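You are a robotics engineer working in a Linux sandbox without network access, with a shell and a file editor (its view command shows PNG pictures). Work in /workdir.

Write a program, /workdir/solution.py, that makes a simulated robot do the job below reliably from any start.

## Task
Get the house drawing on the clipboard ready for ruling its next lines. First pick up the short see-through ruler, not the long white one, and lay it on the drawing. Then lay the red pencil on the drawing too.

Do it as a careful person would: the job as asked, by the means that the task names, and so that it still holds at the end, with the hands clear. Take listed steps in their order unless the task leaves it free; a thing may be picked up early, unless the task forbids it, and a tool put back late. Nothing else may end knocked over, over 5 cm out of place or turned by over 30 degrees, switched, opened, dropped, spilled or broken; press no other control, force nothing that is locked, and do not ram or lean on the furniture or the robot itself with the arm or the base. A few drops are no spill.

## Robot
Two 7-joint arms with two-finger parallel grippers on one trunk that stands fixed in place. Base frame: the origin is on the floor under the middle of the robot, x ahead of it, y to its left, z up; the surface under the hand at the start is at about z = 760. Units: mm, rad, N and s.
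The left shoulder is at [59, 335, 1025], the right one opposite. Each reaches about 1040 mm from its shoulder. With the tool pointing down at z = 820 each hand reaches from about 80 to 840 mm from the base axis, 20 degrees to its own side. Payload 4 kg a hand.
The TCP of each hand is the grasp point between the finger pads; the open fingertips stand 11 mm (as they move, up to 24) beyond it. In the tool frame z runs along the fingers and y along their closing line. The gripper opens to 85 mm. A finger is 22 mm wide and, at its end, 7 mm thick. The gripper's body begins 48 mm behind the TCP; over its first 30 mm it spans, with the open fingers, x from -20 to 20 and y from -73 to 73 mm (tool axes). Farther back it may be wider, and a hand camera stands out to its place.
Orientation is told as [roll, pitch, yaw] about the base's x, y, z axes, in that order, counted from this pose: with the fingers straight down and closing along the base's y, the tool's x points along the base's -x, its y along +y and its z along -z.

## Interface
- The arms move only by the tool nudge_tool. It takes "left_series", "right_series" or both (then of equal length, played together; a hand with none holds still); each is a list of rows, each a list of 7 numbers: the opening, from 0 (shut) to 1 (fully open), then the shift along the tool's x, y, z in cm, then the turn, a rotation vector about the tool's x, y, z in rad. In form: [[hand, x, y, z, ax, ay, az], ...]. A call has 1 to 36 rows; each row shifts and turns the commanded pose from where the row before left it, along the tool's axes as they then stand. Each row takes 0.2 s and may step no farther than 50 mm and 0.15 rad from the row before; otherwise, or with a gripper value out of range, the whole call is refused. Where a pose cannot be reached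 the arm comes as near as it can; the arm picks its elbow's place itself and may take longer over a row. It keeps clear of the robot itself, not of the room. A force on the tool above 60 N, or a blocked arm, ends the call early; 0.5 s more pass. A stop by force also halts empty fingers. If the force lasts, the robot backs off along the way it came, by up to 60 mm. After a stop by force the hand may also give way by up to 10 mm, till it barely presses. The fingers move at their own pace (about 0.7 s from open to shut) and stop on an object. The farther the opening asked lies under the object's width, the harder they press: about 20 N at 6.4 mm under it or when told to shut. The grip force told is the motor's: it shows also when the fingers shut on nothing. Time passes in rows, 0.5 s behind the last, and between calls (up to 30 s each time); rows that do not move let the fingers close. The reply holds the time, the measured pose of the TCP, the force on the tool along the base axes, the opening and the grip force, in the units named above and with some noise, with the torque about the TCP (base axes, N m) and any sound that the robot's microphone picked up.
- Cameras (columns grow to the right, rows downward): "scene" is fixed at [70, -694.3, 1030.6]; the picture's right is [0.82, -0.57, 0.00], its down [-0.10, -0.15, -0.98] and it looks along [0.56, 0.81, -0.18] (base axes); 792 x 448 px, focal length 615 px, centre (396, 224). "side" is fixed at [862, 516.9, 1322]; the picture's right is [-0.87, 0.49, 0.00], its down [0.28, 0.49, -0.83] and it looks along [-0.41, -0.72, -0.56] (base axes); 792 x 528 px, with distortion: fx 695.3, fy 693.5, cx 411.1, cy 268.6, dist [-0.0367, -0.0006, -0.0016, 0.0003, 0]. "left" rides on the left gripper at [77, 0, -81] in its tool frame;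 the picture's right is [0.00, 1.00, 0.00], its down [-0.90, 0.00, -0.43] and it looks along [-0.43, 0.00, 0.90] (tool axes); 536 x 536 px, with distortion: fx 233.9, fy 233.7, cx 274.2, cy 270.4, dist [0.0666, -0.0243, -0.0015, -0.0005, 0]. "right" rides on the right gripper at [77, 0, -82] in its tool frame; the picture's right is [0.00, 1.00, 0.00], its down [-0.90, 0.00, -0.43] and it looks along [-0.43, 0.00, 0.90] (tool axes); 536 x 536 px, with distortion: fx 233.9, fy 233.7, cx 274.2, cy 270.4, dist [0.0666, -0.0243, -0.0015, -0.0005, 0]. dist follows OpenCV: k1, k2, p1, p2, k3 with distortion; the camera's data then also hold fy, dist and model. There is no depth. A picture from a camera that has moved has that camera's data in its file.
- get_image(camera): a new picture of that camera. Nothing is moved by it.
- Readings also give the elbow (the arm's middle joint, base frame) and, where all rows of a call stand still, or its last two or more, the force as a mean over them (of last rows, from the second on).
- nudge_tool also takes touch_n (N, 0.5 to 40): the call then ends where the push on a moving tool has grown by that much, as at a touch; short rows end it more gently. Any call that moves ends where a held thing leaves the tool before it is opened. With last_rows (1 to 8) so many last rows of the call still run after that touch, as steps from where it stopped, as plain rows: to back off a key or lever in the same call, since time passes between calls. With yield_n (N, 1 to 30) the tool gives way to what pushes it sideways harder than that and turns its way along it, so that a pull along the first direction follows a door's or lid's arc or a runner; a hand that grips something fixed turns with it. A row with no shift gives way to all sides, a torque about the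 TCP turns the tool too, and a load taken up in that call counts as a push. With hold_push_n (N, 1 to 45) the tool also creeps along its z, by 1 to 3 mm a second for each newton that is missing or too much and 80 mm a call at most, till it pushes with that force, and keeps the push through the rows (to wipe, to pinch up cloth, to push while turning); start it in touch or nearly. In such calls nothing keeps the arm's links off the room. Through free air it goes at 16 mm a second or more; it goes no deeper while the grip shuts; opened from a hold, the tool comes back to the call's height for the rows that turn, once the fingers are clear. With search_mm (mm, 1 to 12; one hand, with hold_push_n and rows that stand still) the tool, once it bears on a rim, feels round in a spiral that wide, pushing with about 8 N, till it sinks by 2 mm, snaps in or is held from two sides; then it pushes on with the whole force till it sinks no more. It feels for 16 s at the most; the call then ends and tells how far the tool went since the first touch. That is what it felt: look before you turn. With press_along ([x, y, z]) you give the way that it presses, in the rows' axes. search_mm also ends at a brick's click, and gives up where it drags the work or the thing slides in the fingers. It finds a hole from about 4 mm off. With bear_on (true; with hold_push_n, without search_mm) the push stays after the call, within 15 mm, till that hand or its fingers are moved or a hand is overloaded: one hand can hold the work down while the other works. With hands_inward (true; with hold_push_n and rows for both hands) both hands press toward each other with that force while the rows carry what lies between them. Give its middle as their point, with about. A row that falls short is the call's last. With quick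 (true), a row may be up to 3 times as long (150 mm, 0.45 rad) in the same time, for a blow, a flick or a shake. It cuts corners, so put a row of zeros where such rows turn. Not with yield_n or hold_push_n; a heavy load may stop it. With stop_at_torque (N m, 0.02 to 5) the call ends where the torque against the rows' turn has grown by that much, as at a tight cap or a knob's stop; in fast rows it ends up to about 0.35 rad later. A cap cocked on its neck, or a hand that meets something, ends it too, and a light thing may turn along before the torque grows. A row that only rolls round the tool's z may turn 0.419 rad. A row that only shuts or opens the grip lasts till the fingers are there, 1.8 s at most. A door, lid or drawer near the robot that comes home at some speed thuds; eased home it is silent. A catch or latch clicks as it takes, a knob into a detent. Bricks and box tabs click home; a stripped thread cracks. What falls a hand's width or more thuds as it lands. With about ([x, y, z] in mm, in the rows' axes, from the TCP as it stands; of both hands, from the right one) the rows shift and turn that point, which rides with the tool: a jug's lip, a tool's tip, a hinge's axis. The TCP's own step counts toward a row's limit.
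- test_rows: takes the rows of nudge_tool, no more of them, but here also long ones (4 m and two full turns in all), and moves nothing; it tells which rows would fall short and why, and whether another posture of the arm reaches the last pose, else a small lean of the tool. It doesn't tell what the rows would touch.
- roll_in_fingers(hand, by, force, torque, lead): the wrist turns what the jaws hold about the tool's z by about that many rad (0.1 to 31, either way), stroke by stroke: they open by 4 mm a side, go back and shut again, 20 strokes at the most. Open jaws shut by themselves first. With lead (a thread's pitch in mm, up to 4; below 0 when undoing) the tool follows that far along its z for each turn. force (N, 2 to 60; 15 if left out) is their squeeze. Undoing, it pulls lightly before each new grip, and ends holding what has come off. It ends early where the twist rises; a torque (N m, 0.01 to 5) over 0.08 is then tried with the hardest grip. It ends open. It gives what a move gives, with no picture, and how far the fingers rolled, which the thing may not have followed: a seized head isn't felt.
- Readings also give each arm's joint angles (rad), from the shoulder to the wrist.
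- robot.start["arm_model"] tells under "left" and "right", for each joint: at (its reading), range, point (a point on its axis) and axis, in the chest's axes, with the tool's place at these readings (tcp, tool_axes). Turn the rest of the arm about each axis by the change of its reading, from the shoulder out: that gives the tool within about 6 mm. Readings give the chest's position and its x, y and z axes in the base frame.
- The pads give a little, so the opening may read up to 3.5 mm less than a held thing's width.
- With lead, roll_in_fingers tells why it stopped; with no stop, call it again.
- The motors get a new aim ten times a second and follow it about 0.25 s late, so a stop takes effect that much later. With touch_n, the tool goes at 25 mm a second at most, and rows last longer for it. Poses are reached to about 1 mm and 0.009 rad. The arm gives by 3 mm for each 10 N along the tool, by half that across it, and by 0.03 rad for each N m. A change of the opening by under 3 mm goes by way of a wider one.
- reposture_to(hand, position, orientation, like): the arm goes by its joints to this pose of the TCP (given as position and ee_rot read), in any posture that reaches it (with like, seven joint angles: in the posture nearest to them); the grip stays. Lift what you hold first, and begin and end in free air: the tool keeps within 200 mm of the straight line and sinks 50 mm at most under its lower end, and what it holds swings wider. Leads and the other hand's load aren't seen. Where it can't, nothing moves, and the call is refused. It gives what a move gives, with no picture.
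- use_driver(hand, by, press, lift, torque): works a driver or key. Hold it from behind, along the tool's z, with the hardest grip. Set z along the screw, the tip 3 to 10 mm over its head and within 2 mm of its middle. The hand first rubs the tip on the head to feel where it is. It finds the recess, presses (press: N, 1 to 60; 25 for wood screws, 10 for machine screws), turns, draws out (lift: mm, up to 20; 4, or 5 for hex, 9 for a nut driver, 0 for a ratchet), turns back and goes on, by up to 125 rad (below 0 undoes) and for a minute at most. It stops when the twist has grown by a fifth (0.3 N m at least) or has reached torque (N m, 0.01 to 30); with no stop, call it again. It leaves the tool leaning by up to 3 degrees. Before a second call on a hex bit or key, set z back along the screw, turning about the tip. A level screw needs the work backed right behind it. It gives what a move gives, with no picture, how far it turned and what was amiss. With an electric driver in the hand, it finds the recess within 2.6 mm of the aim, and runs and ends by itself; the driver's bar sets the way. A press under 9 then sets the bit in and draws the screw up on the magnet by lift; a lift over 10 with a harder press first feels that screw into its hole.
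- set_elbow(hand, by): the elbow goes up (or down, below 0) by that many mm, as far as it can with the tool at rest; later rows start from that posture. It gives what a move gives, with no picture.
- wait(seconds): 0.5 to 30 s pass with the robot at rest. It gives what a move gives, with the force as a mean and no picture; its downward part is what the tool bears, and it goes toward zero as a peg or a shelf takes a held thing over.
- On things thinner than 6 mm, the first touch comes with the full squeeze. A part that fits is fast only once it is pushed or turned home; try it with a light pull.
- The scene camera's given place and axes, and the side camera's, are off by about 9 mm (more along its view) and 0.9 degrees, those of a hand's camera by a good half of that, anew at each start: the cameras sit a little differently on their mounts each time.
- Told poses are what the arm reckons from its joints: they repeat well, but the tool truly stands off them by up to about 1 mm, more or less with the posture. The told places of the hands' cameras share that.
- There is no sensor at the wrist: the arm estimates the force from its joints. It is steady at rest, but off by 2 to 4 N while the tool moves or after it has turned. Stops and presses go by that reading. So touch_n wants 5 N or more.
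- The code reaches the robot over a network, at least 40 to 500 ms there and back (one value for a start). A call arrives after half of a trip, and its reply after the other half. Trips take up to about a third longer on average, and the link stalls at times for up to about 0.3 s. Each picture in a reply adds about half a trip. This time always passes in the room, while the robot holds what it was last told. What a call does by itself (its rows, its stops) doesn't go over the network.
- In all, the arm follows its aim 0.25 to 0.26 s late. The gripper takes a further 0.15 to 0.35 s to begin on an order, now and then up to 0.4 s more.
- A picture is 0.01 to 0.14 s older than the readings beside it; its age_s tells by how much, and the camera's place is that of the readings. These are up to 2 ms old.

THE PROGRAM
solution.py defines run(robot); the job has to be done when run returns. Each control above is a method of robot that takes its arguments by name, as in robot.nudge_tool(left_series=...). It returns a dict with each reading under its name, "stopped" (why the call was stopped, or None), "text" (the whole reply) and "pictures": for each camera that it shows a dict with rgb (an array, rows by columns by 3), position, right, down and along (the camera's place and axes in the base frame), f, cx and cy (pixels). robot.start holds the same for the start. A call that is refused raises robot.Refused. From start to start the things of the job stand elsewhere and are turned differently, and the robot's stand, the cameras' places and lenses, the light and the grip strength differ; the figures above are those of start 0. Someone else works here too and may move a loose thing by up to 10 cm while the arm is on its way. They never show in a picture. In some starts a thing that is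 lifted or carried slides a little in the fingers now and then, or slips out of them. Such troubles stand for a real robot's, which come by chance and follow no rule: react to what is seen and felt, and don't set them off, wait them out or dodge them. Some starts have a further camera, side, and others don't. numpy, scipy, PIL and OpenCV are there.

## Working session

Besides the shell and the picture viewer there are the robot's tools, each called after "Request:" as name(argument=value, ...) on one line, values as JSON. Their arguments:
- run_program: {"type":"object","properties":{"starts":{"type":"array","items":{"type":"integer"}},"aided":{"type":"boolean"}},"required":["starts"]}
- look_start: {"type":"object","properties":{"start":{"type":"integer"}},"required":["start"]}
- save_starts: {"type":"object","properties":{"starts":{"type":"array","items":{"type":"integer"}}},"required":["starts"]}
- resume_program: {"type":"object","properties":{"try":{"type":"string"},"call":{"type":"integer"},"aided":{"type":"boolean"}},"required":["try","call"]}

Start 0 reads:
clock: 0.0
left_position: [505.7, 198.3, 987.4]
left_ee_rot: [0.0, 0.002, 0.0]
left_ft_force: [0.0, 0.0, 0.0]
left_ft_torque: [0.0, 0.0, 0.0]
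left_width: 85.3
left_finger_force: 0.2
left_joint angles: [-0.103, 0.49, -0.602, 1.501, 0.286, 1.241, 2.604]
left_elbow: [253.9, 356.0, 1398.0]
right_position: [489.1, -236.1, 1045.6]
right_ee_rot: [0.0, 0.0, -0.002]
right_ft_force: [0.0, 0.0, 0.0]
right_ft_torque: [0.0, 0.0, 0.0]
right_width: 85.3
right_finger_force: 0.0
right_joint angles: [-0.504, 0.607, -1.262, 1.447, 0.576, 1.499, 2.4]
right_elbow: [261.1, -451.9, 1373.9]
chest position: [0.1, -0.1, 1024.7]
chest axes: [[1.0, -0.0002, 0.0], [0.0002, 1.0, 0.0], [0.0, 0.0, 1.0]]
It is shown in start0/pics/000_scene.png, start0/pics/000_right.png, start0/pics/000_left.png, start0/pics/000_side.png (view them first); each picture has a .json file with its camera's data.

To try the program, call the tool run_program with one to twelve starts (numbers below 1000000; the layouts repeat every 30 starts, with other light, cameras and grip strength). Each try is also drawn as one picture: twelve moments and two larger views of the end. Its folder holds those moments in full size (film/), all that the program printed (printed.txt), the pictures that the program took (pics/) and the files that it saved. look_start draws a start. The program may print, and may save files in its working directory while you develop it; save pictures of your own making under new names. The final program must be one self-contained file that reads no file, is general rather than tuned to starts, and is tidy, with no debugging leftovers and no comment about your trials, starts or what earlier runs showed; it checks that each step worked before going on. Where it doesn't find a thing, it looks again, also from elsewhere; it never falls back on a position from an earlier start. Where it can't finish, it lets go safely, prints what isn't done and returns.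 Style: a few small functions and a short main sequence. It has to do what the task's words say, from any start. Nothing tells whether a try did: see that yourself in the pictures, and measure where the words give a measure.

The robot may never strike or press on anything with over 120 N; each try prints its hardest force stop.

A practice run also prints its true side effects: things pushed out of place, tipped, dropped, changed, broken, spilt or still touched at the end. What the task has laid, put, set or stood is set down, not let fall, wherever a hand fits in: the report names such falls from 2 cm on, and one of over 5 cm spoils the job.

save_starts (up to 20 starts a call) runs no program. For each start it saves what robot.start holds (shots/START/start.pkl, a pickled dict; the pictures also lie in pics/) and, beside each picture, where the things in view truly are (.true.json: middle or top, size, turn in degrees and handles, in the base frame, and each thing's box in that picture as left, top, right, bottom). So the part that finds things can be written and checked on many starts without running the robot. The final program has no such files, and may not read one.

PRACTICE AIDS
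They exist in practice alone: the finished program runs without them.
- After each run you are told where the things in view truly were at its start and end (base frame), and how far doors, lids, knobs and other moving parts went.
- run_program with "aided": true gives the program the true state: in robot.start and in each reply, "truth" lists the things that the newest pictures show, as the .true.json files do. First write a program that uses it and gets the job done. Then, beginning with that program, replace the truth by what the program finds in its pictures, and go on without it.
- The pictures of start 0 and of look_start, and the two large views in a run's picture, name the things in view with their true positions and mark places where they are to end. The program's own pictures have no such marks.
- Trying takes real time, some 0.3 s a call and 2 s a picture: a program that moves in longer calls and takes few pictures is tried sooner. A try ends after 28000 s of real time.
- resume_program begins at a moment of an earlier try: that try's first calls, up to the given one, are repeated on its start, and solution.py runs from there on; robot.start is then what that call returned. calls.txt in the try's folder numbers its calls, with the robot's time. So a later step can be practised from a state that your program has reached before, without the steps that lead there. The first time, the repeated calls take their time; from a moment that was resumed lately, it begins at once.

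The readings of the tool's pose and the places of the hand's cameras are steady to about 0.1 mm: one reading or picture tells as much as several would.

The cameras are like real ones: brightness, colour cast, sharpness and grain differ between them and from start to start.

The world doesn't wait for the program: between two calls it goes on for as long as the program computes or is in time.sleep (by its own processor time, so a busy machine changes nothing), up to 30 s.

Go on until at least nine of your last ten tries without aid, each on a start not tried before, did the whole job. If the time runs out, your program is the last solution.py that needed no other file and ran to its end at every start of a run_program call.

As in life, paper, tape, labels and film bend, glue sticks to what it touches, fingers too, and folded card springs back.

```bash
cd /workdir; ls -laR . | head -50; cat start0/pics/*.json; nproc; python3 -c "import cv2, scipy, numpy; print(cv2.__version__, scipy.__version__, numpy.__version__)"; pip list 2>/dev/null
```

```text
.:
total 16
drwxr-xr-x  4 agent agent 4096 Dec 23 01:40 .
drwxr-xr-x 22 root  root  4096 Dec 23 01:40 ..
drwxr-xr-x  2 agent agent 4096 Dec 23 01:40 pics
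drwxr-xr-x  3 agent agent 4096 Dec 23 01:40 start0

./pics:
total 8
drwxr-xr-x 2 agent agent 4096 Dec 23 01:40 .
drwxr-xr-x 4 agent agent 4096 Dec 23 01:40 ..

./start0:
total 12
drwxr-xr-x 3 agent agent 4096 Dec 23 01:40 .
drwxr-xr-x 4 agent agent 4096 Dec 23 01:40 ..
drwxr-xr-x 2 agent agent 4096 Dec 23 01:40 pics

./start0/pics:
total 1800
drwxr-xr-x 2 agent agent   4096 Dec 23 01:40 .
drwxr-xr-x 3 agent agent   4096 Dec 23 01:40 ..
-rw-r--r-- 1 agent agent    273 Jan  1  1970 000_left.json
-rw-r--r-- 1 agent agent 331373 Jan  1  1970 000_left.png
-rw-r--r-- 1 agent agent    274 Jan  1  1970 000_right.json
-rw-r--r-- 1 agent agent 395460 Jan  1  1970 000_right.png
-rw-r--r-- 1 agent agent    196 Jan  1  1970 000_scene.json
-rw-r--r-- 1 agent agent 491822 Jan  1  1970 000_scene.png
-rw-r--r-- 1 agent agent    275 Jan  1  1970 000_side.json
-rw-r--r-- 1 agent agent 593037 Jan  1  1970 000_side.png
{"position": [428.9, 198.7, 1069.8], "right": [-0.0004, 1.0, 0.0001], "down": [0.9028, 0.0002, 0.4301], "along": [0.4301, 0.0003, -0.9028], "f": 233.9, "cx": 274.2, "cy": 270.4, "fy": 233.7, "dist": [0.0666, -0.0243, -0.0015, -0.0005, 0], "model": "radial", "age_s": 0.085}{"position": [412.4, -236.7, 1127.1], "right": [0.0007, 1.0, 0.0001], "down": [0.9021, -0.0007, 0.4314], "along": [0.4314, -0.0002, -0.9021], "f": 233.9, "cx": 274.2, "cy": 270.4, "fy": 233.7, "dist": [0.0666, -0.0243, -0.0015, -0.0005, 0], "model": "radial", "age_s": 0.08}{"position": [70.0, -694.3, 1030.6], "right": [0.8223, -0.5691, 0.0], "down": [-0.1008, -0.1456, -0.9842], "along": [0.5601, 0.8093, -0.1771], "f": 615.4, "cx": 396.0, "cy": 224.0, "age_s": 0.097}{"position": [862.0, 516.9, 1322.0], "right": [-0.8703, 0.4925, 0.0], "down": [0.2779, 0.491, -0.8257], "along": [-0.4067, -0.7186, -0.5642], "f":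 695.3, "cx": 411.1, "cy": 268.6, "fy": 693.5, "dist": [-0.0367, -0.0006, -0.0016, 0.0003, 0], "model": "radial", "age_s": 0.083}2
4.12.0 1.16.1 2.3.5
```

View /workdir/start0/pics/000_scene.png

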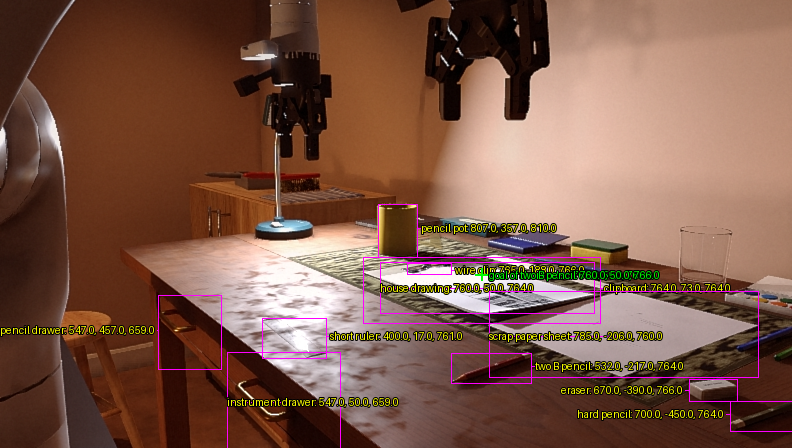

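View /workdir/start0/pics/000_right.png

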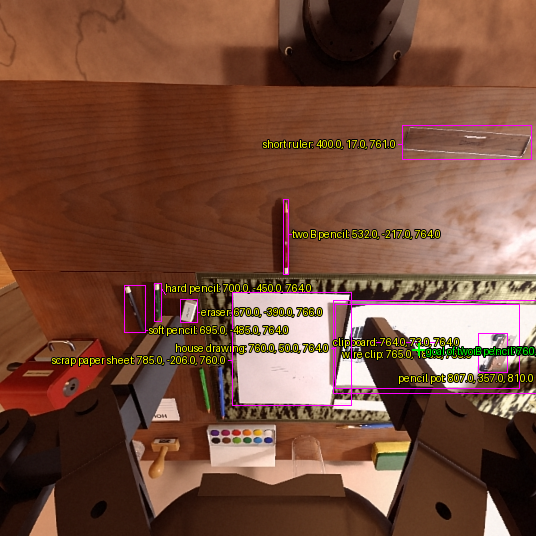

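View /workdir/start0/pics/000_left.png

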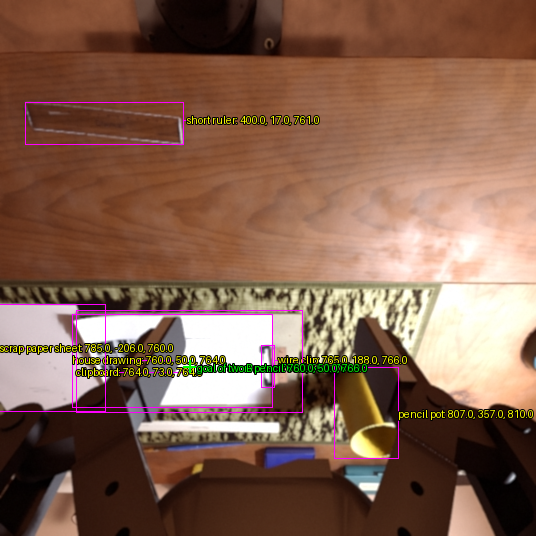

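View /workdir/start0/pics/000_side.png

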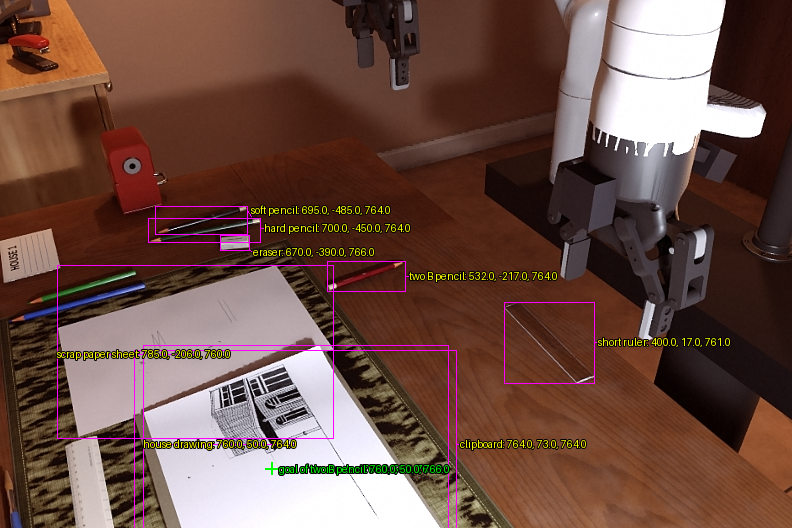

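Request:
save_starts(starts=[0,1,2,3,4,5,6,7,8,9,10,11,12,13,14,15,16,17,18,19])

```text
shots/0: start.pkl, pics/000_scene.true.json, pics/000_right.true.json, pics/000_left.true.json, pics/000_side.true.json
shots/1: start.pkl, pics/000_scene.true.json, pics/000_right.true.json, pics/000_left.true.json, pics/000_side.true.json
shots/2: start.pkl, pics/000_scene.true.json, pics/000_right.true.json, pics/000_left.true.json, pics/000_side.true.json
shots/3: start.pkl, pics/000_scene.true.json, pics/000_right.true.json, pics/000_left.true.json, pics/000_side.true.json
shots/4: start.pkl, pics/000_scene.true.json, pics/000_right.true.json, pics/000_left.true.json, pics/000_side.true.json
shots/5: start.pkl, pics/000_scene.true.json, pics/000_right.true.json, pics/000_left.true.json, pics/000_side.true.json
shots/6: start.pkl, pics/000_scene.true.json, pics/000_right.true.json, pics/000_left.true.json, pics/000_side.true.json
shots/7: start.pkl, pics/000_scene.true.json, pics/000_right.true.json, pics/000_left.true.json, pics/000_side.true.json
shots/8: start.pkl, pics/000_scene.true.json, pics/000_right.true.json, pics/000_left.true.json, pics/000_side.true.json
shots/9: start.pkl, pics/000_scene.true.json, pics/000_right.true.json, pics/000_left.true.json, pics/000_side.true.json
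shots/10: start.pkl, pics/000_scene.true.json, pics/000_right.true.json, pics/000_left.true.json, pics/000_side.true.json
shots/11: start.pkl, pics/000_scene.true.json, pics/000_right.true.json, pics/000_left.true.json, pics/000_side.true.json
shots/12: start.pkl, pics/000_scene.true.json, pics/000_right.true.json, pics/000_left.true.json, pics/000_side.true.json
shots/13: start.pkl, pics/000_scene.true.json, pics/000_right.true.json, pics/000_left.true.json, pics/000_side.true.json
shots/14: start.pkl, pics/000_scene.true.json, pics/000_right.true.json, pics/000_left.true.json, pics/000_side.true.json
shots/15: start.pkl, pics/000_scene.true.json, pics/000_right.true.json, pics/000_left.true.json, pics/000_side.true.json
shots/16: start.pkl, pics/000_scene.true.json, pics/000_right.true.json, pics/000_left.true.json, pics/000_side.true.json
shots/17: start.pkl, pics/000_scene.true.json, pics/000_right.true.json, pics/000_left.true.json, pics/000_side.true.json
shots/18: start.pkl, pics/000_scene.true.json, pics/000_right.true.json, pics/000_left.true.json, pics/000_side.true.json
shots/19: start.pkl, pics/000_scene.true.json, pics/000_right.true.json, pics/000_left.true.json, pics/000_side.true.json
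```

```bash
cd /workdir; ls -R shots/0; cat shots/0/pics/000_right.true.json; echo; cat shots/0/pics/000_scene.true.json; python3 -c "
import pickle
s=pickle.load(open('shots/0/start.pkl','rb'))
for k,v in s.items():
    if k=='pictures':
        for c,p in v.items(): print(c,{a:(b if a!='rgb' else (b.shape,b.dtype)) for a,b in p.items()})
    else: print(k,repr(v))
"
```

```text
shots/0:
pics
start.pkl

shots/0/pics:
000_left.json
000_left.png
000_left.true.json
000_right.json
000_right.png
000_right.true.json
000_scene.json
000_scene.png
000_scene.true.json
000_side.json
000_side.png
000_side.true.json
{"time_s": 0.0, "things": [{"name": "short ruler", "centre": [400.0, 17.0, 761.0], "size": [160.0, 25.0, 2.0], "yaw": -94.0, "tilt": 0, "foot_top_z": [760.0, 762.0], "box": [402, 125, 531, 159]}, {"name": "house drawing", "centre": [760.0, 50.0, 764.0], "corners": [[865.0, -99.0, 765.0], [865.0, 198.0, 763.0], [655.0, 198.0, 763.0], [655.0, -97.0, 776.0]], "top_z": 776.0, "own_corners": [[655.0, 198.0, 763.0], [655.0, -97.0, 776.0], [865.0, -99.0, 765.0], [865.0, 198.0, 763.0]], "lies_open": 1.0, "box": [335, 304, 519, 388]}, {"name": "two B pencil", "centre": [532.0, -217.0, 764.0], "size": [122.0, 8.0, 7.0], "yaw": -178.0, "tilt": 0, "foot_top_z": [760.0, 767.0], "box": [283, 199, 288, 274]}, {"name": "wire clip", "centre": [765.0, 188.0, 766.0], "handles": [[766.0, 186.0, 768.0]], "moves": "turns", "axis": [-1.0, -0.06, 0.0], "pivot": [764.0, 202.0, 766.0], "now": 0.4, "shut_open": [-1.0, 75.0], "box": [478, 333, 507, 372]}, {"name": "instrument drawer", "centre": [547.0, 50.0, 659.0], "handles": [[356.0, 50.0, 668.0]], "moves": "slides", "axis": [-1.0, 0.0, 0.0], "now": 0.0, "shut_open": [0.0, 320.0]}, {"name": "clipboard", "centre": [764.0, 73.0, 764.0], "size": [348.0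, 232.0, 9.0], "yaw": -90.0, "tilt": 0, "foot_top_z": [760.0, 769.0], "box": [333, 300, 547, 393]}, {"name": "eraser", "centre": [670.0, -390.0, 766.0], "size": [42.0, 20.0, 12.0], "yaw": -20.0, "tilt": 0, "foot_top_z": [760.0, 772.0], "box": [180, 299, 197, 322]}, {"name": "pencil pot", "centre": [807.0, 357.0, 810.0], "size": [82.0, 82.0, 100.0], "yaw": -90.0, "tilt": 0, "foot_top_z": [760.0, 860.0], "box": [541, 356, 560, 393]}, {"name": "hard pencil", "centre": [700.0, -450.0, 764.0], "size": [172.0, 8.0, 7.0], "yaw": -8.0, "tilt": 0, "foot_top_z": [760.0, 767.0], "box": [154, 283, 161, 321]}, {"name": "scrap paper sheet", "centre": [785.0, -206.0, 760.0], "corners": [[932.0, -312.0, 760.0], [934.0, -102.0, 760.0], [637.0, -99.0, 760.0], [635.0, -309.0, 760.0]], "top_z": 760.0, "own_corners": [[637.0, -99.0, 760.0], [635.0, -309.0, 760.0], [932.0, -312.0, 760.0], [934.0, -102.0, 760.0]], "lies_open": 1.0, "box": [232, 292, 351, 405]}, {"name": "pencil drawer", "centre": [547.0, 457.0, 659.0], "handles": [[356.0, 457.0, 668.0]], "moves": "slides", "axis": [-1.0, 0.0, 0.0], "now": 0.0, "shut_open": [0.0, 320.0]}, {"name": "soft pencil", "centre": [695.0, -485.0, 764.0], "size": [148.0, 8.0, 7.0], "yaw": 3.0, "tilt": 0, "foot_top_z": [760.0, 767.0], "box": [124, 285, 145, 332]}]}
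{"time_s": 0.0, "things": [{"name": "short ruler", "centre": [400.0, 17.0, 761.0], "size": [160.0, 25.0, 2.0], "yaw": -94.0, "tilt": 0, "foot_top_z": [760.0, 762.0], "box": [262, 318, 326, 358]}, {"name": "house drawing", "centre": [760.0, 50.0, 764.0], "corners": [[865.0, -99.0, 765.0], [865.0, 198.0, 763.0], [655.0, 198.0, 763.0], [655.0, -97.0, 776.0]], "top_z": 776.0, "own_corners": [[655.0, 198.0, 763.0], [655.0, -97.0, 776.0], [865.0, -99.0, 765.0], [865.0, 198.0, 763.0]], "lies_open": 1.0, "box": [380, 262, 594, 313]}, {"name": "two B pencil", "centre": [532.0, -217.0, 764.0], "size": [122.0, 8.0, 7.0], "yaw": -178.0, "tilt": 0, "foot_top_z": [760.0, 767.0], "box": [451, 353, 531, 383]}, {"name": "wire clip", "centre": [765.0, 188.0, 766.0], "handles": [[766.0, 186.0, 768.0]], "moves": "turns", "axis": [-1.0, -0.06, 0.0], "pivot": [764.0, 202.0, 766.0], "now": 0.4, "shut_open": [-1.0, 75.0], "box": [407, 263, 451, 274]}, {"name": "instrument drawer", "centre": [547.0, 50.0, 659.0], "handles": [[356.0, 50.0, 668.0]], "moves": "slides", "axis": [-1.0, 0.0, 0.0], "now": 0.0, "shut_open": [0.0, 320.0], "box": [227, 352, 340, 448]}, {"name": "clipboard", "centre": [764.0, 73.0, 764.0], "size": [348.0, 232.0, 9.0], "yaw": -90.0, "tilt": 0, "foot_top_z": [760.0, 769.0], "box": [363, 257, 600, 323]}, {"name": "eraser", "centre": [670.0, -390.0, 766.0], "size": [42.0, 20.0, 12.0], "yaw": -20.0, "tilt": 0, "foot_top_z": [760.0, 772.0], "box": [689, 379, 737, 401]}, {"name": "pencil pot", "centre": [807.0, 357.0, 810.0], "size": [82.0, 82.0, 100.0], "yaw": -90.0, "tilt": 0, "foot_top_z": [760.0, 860.0], "box": [378, 204, 417, 257]}, {"name": "hard pencil", "centre": [700.0, -450.0, 764.0], "size": [172.0, 8.0, 7.0], "yaw": -8.0, "tilt": 0, "foot_top_z": [760.0, 767.0], "box":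 [730, 401, 792, 431]}, {"name": "scrap paper sheet", "centre": [785.0, -206.0, 760.0], "corners": [[932.0, -312.0, 760.0], [934.0, -102.0, 760.0], [637.0, -99.0, 760.0], [635.0, -309.0, 760.0]], "top_z": 760.0, "own_corners": [[637.0, -99.0, 760.0], [635.0, -309.0, 760.0], [932.0, -312.0, 760.0], [934.0, -102.0, 760.0]], "lies_open": 1.0, "box": [489, 291, 758, 377]}, {"name": "pencil drawer", "centre": [547.0, 457.0, 659.0], "handles": [[356.0, 457.0, 668.0]], "moves": "slides", "axis": [-1.0, 0.0, 0.0], "now": 0.0, "shut_open": [0.0, 320.0], "box": [158, 295, 221, 369]}, {"name": "soft pencil", "centre": [695.0, -485.0, 764.0], "size": [148.0, 8.0, 7.0], "yaw": 3.0, "tilt": 0, "foot_top_z": [760.0, 767.0]}]}stopped None
text 'clock: 0.0\nleft_position: [505.7, 198.3, 987.4]\nleft_ee_rot: [0.0, 0.002, 0.0]\nleft_ft_force: [0.0, 0.0, 0.0]\nleft_ft_torque: [0.0, 0.0, 0.0]\nleft_width: 85.3\nleft_finger_force: 0.2\nleft_joint angles: [-0.103, 0.49, -0.602, 1.501, 0.286, 1.241, 2.604]\nleft_elbow: [253.9, 356.0, 1398.0]\nright_position: [489.1, -236.1, 1045.6]\nright_ee_rot: [0.0, 0.0, -0.002]\nright_ft_force: [0.0, 0.0, 0.0]\nright_ft_torque: [0.0, 0.0, 0.0]\nright_width: 85.3\nright_finger_force: 0.0\nright_joint angles: [-0.504, 0.607, -1.262, 1.447, 0.576, 1.499, 2.4]\nright_elbow: [261.1, -451.9, 1373.9]\nchest position: [0.1, -0.1, 1024.7]\nchest axes: [[1.0, -0.0002, 0.0], [0.0002, 1.0, 0.0], [0.0, 0.0, 1.0]]'
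clock 0.0
left_position [505.7, 198.3, 987.4]
left_ee_rot [0.0, 0.002, 0.0]
left_ft_force [0.0, 0.0, 0.0]
left_ft_torque [0.0, 0.0, 0.0]
left_width 85.3
left_finger_force 0.2
left_joint angles [-0.103, 0.49, -0.602, 1.501, 0.286, 1.241, 2.604]
left_elbow [253.9, 356.0, 1398.0]
right_position [489.1, -236.1, 1045.6]
right_ee_rot [0.0, 0.0, -0.002]
right_ft_force [0.0, 0.0, 0.0]
right_ft_torque [0.0, 0.0, 0.0]
right_width 85.3
right_finger_force 0.0
right_joint angles [-0.504, 0.607, -1.262, 1.447, 0.576, 1.499, 2.4]
right_elbow [261.1, -451.9, 1373.9]
chest position [0.1, -0.1, 1024.7]
chest axes [[1.0, -0.0002, 0.0], [0.0002, 1.0, 0.0], [0.0, 0.0, 1.0]]
scene {'position': array([  70. , -694.3, 1030.6]), 'right': array([ 0.8223, -0.5691,  0.    ]), 'down': array([-0.1008, -0.1456, -0.9842]), 'along': array([ 0.5601,  0.8093, -0.1771]), 'f': 615.4, 'cx': 396.0, 'cy': 224.0, 'age_s': 0.097, 'rgb': ((448, 792, 3), dtype('uint8'))}
right {'position': array([ 412.4, -236.7, 1127.1]), 'right': array([7.e-04, 1.e+00, 1.e-04]), 'down': array([ 9.021e-01, -7.000e-04,  4.314e-01]), 'along': array([ 4.314e-01, -2.000e-04, -9.021e-01]), 'f': 233.9, 'cx': 274.2, 'cy': 270.4, 'fy': 233.7, 'dist': array([ 0.0666, -0.0243, -0.0015, -0.0005,  0.    ]), 'model': 'radial', 'age_s': 0.08, 'rgb': ((536, 536, 3), dtype('uint8'))}
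left {'position': array([ 428.9,  198.7, 1069.8]), 'right': array([-4.e-04,  1.e+00,  1.e-04]), 'down': array([9.028e-01, 2.000e-04, 4.301e-01]), 'along': array([ 4.301e-01,  3.000e-04, -9.028e-01]), 'f': 233.9, 'cx': 274.2, 'cy': 270.4, 'fy': 233.7, 'dist': array([ 0.0666, -0.0243, -0.0015, -0.0005,  0.    ]), 'model': 'radial', 'age_s': 0.085, 'rgb': ((536, 536, 3), dtype('uint8'))}
side {'position': array([ 862. ,  516.9, 1322. ]), 'right': array([-0.8703,  0.4925,  0.    ]), 'down': array([ 0.2779,  0.491 , -0.8257]), 'along': array([-0.4067, -0.7186, -0.5642]), 'f': 695.3, 'cx': 411.1, 'cy': 268.6, 'fy': 693.5, 'dist': array([-0.0367, -0.0006, -0.0016,  0.0003,  0.    ]), 'model': 'radial', 'age_s': 0.083, 'rgb': ((528, 792, 3), dtype('uint8'))}
arm_model {'left': {'at': [-0.10245, 0.49096, -0.60161, 1.50063, 0.28588, 1.24006, 2.60438], 'range': [[-3.05433, 3.05433], [-2.19911, 2.19911], [-3.05433, 3.05433], [0.03491, 2.53073], [-3.05433, 3.05433], [-2.04204, 2.04204], [-3.05433, 3.05433]], 'point': [[60.0, 330.0, -128.4], [59.5, 335.3, 0.0], [157.5, 351.8, 185.5], [253.5, 356.4, 372.8], [420.1, 250.0, 306.5], [506.1, 198.5, 272.0], [505.8, 198.4, 104.6]], 'axis': [[0.0, 0.0, -1.0], [-0.1023, 0.9948, 0.0], [0.469, 0.0482, 0.8819], [0.4122, 0.8711, -0.2669], [0.8121, -0.4841, -0.3259], [0.512, 0.859, -0.0002], [-0.0011, 0.0004, -1.0]], 'slides': [False, False, False, False, False, False, False], 'tcp': [505.6, 198.5, -37.5], 'tool_axes': [[-1.0, 0.0003, 0.0011], [0.0003, 1.0, 0.0004], [-0.0011, 0.0004, -1.0]]}, 'right': {'at': [-0.5044, 0.6079, -1.26187, 1.44618, 0.57666, 1.49976, 2.39948], 'range': [[-3.05433, 3.05433], [-2.19911, 2.19911], [-3.05433, 3.05433], [0.03491, 2.53073], [-3.05433, 3.05433], [-2.04204, 2.04204], [-3.05433, 3.05433]], 'point': [[60.0, -330.0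, -128.4], [57.4, -334.7, 0.0], [159.5, -398.4, 172.7], [261.3, -452.3, 348.8], [411.2, -307.8, 337.7], [489.1, -236.4, 330.2], [489.0, -236.1, 162.8]], 'axis': [[0.0, 0.0, 1.0], [0.4833, 0.8754, 0.0], [-0.5, 0.276, -0.8208], [-0.5376, 0.6441, 0.5441], [-0.7358, -0.6735, 0.0702], [-0.6752, 0.7377, 0.0003], [-0.0003, -0.0007, 1.0]], 'slides': [False, False, False, False, False, False, False], 'tcp': [489.0, -236.0, 20.7], 'tool_axes': [[-1.0, 0.0009, -0.0003], [0.0009, 1.0, 0.0007], [0.0003, 0.0007, -1.0]]}}
```

Request:
save_starts(starts=[20,21,22,23,24,25,26,27,28,29,30,31,32,33,34,35,36,37,38,39])

```text
shots/20: start.pkl, pics/000_scene.true.json, pics/000_right.true.json, pics/000_left.true.json, pics/000_side.true.json
shots/21: start.pkl, pics/000_scene.true.json, pics/000_right.true.json, pics/000_left.true.json, pics/000_side.true.json
shots/22: start.pkl, pics/000_scene.true.json, pics/000_right.true.json, pics/000_left.true.json, pics/000_side.true.json
shots/23: start.pkl, pics/000_scene.true.json, pics/000_right.true.json, pics/000_left.true.json, pics/000_side.true.json
shots/24: start.pkl, pics/000_scene.true.json, pics/000_right.true.json, pics/000_left.true.json, pics/000_side.true.json
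shots/25: start.pkl, pics/000_scene.true.json, pics/000_right.true.json, pics/000_left.true.json, pics/000_side.true.json
shots/26: start.pkl, pics/000_scene.true.json, pics/000_right.true.json, pics/000_left.true.json, pics/000_side.true.json
shots/27: start.pkl, pics/000_scene.true.json, pics/000_right.true.json, pics/000_left.true.json, pics/000_side.true.json
shots/28: start.pkl, pics/000_scene.true.json, pics/000_right.true.json, pics/000_left.true.json, pics/000_side.true.json
shots/29: start.pkl, pics/000_scene.true.json, pics/000_right.true.json, pics/000_left.true.json, pics/000_side.true.json
shots/30: start.pkl, pics/000_scene.true.json, pics/000_right.true.json, pics/000_left.true.json, pics/000_side.true.json
shots/31: start.pkl, pics/000_scene.true.json, pics/000_right.true.json, pics/000_left.true.json, pics/000_side.true.json
shots/32: start.pkl, pics/000_scene.true.json, pics/000_right.true.json, pics/000_left.true.json, pics/000_side.true.json
shots/33: start.pkl, pics/000_scene.true.json, pics/000_right.true.json, pics/000_left.true.json, pics/000_side.true.json
shots/34: start.pkl, pics/000_scene.true.json, pics/000_right.true.json, pics/000_left.true.json, pics/000_side.true.json
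shots/35: start.pkl, pics/000_scene.true.json, pics/000_right.true.json, pics/000_left.true.json, pics/000_side.true.json
shots/36: start.pkl, pics/000_scene.true.json, pics/000_right.true.json, pics/000_left.true.json, pics/000_side.true.json
shots/37: start.pkl, pics/000_scene.true.json, pics/000_right.true.json, pics/000_left.true.json, pics/000_side.true.json
shots/38: start.pkl, pics/000_scene.true.json, pics/000_right.true.json, pics/000_left.true.json, pics/000_side.true.json
shots/39: start.pkl, pics/000_scene.true.json, pics/000_right.true.json, pics/000_left.true.json, pics/000_side.true.json
```

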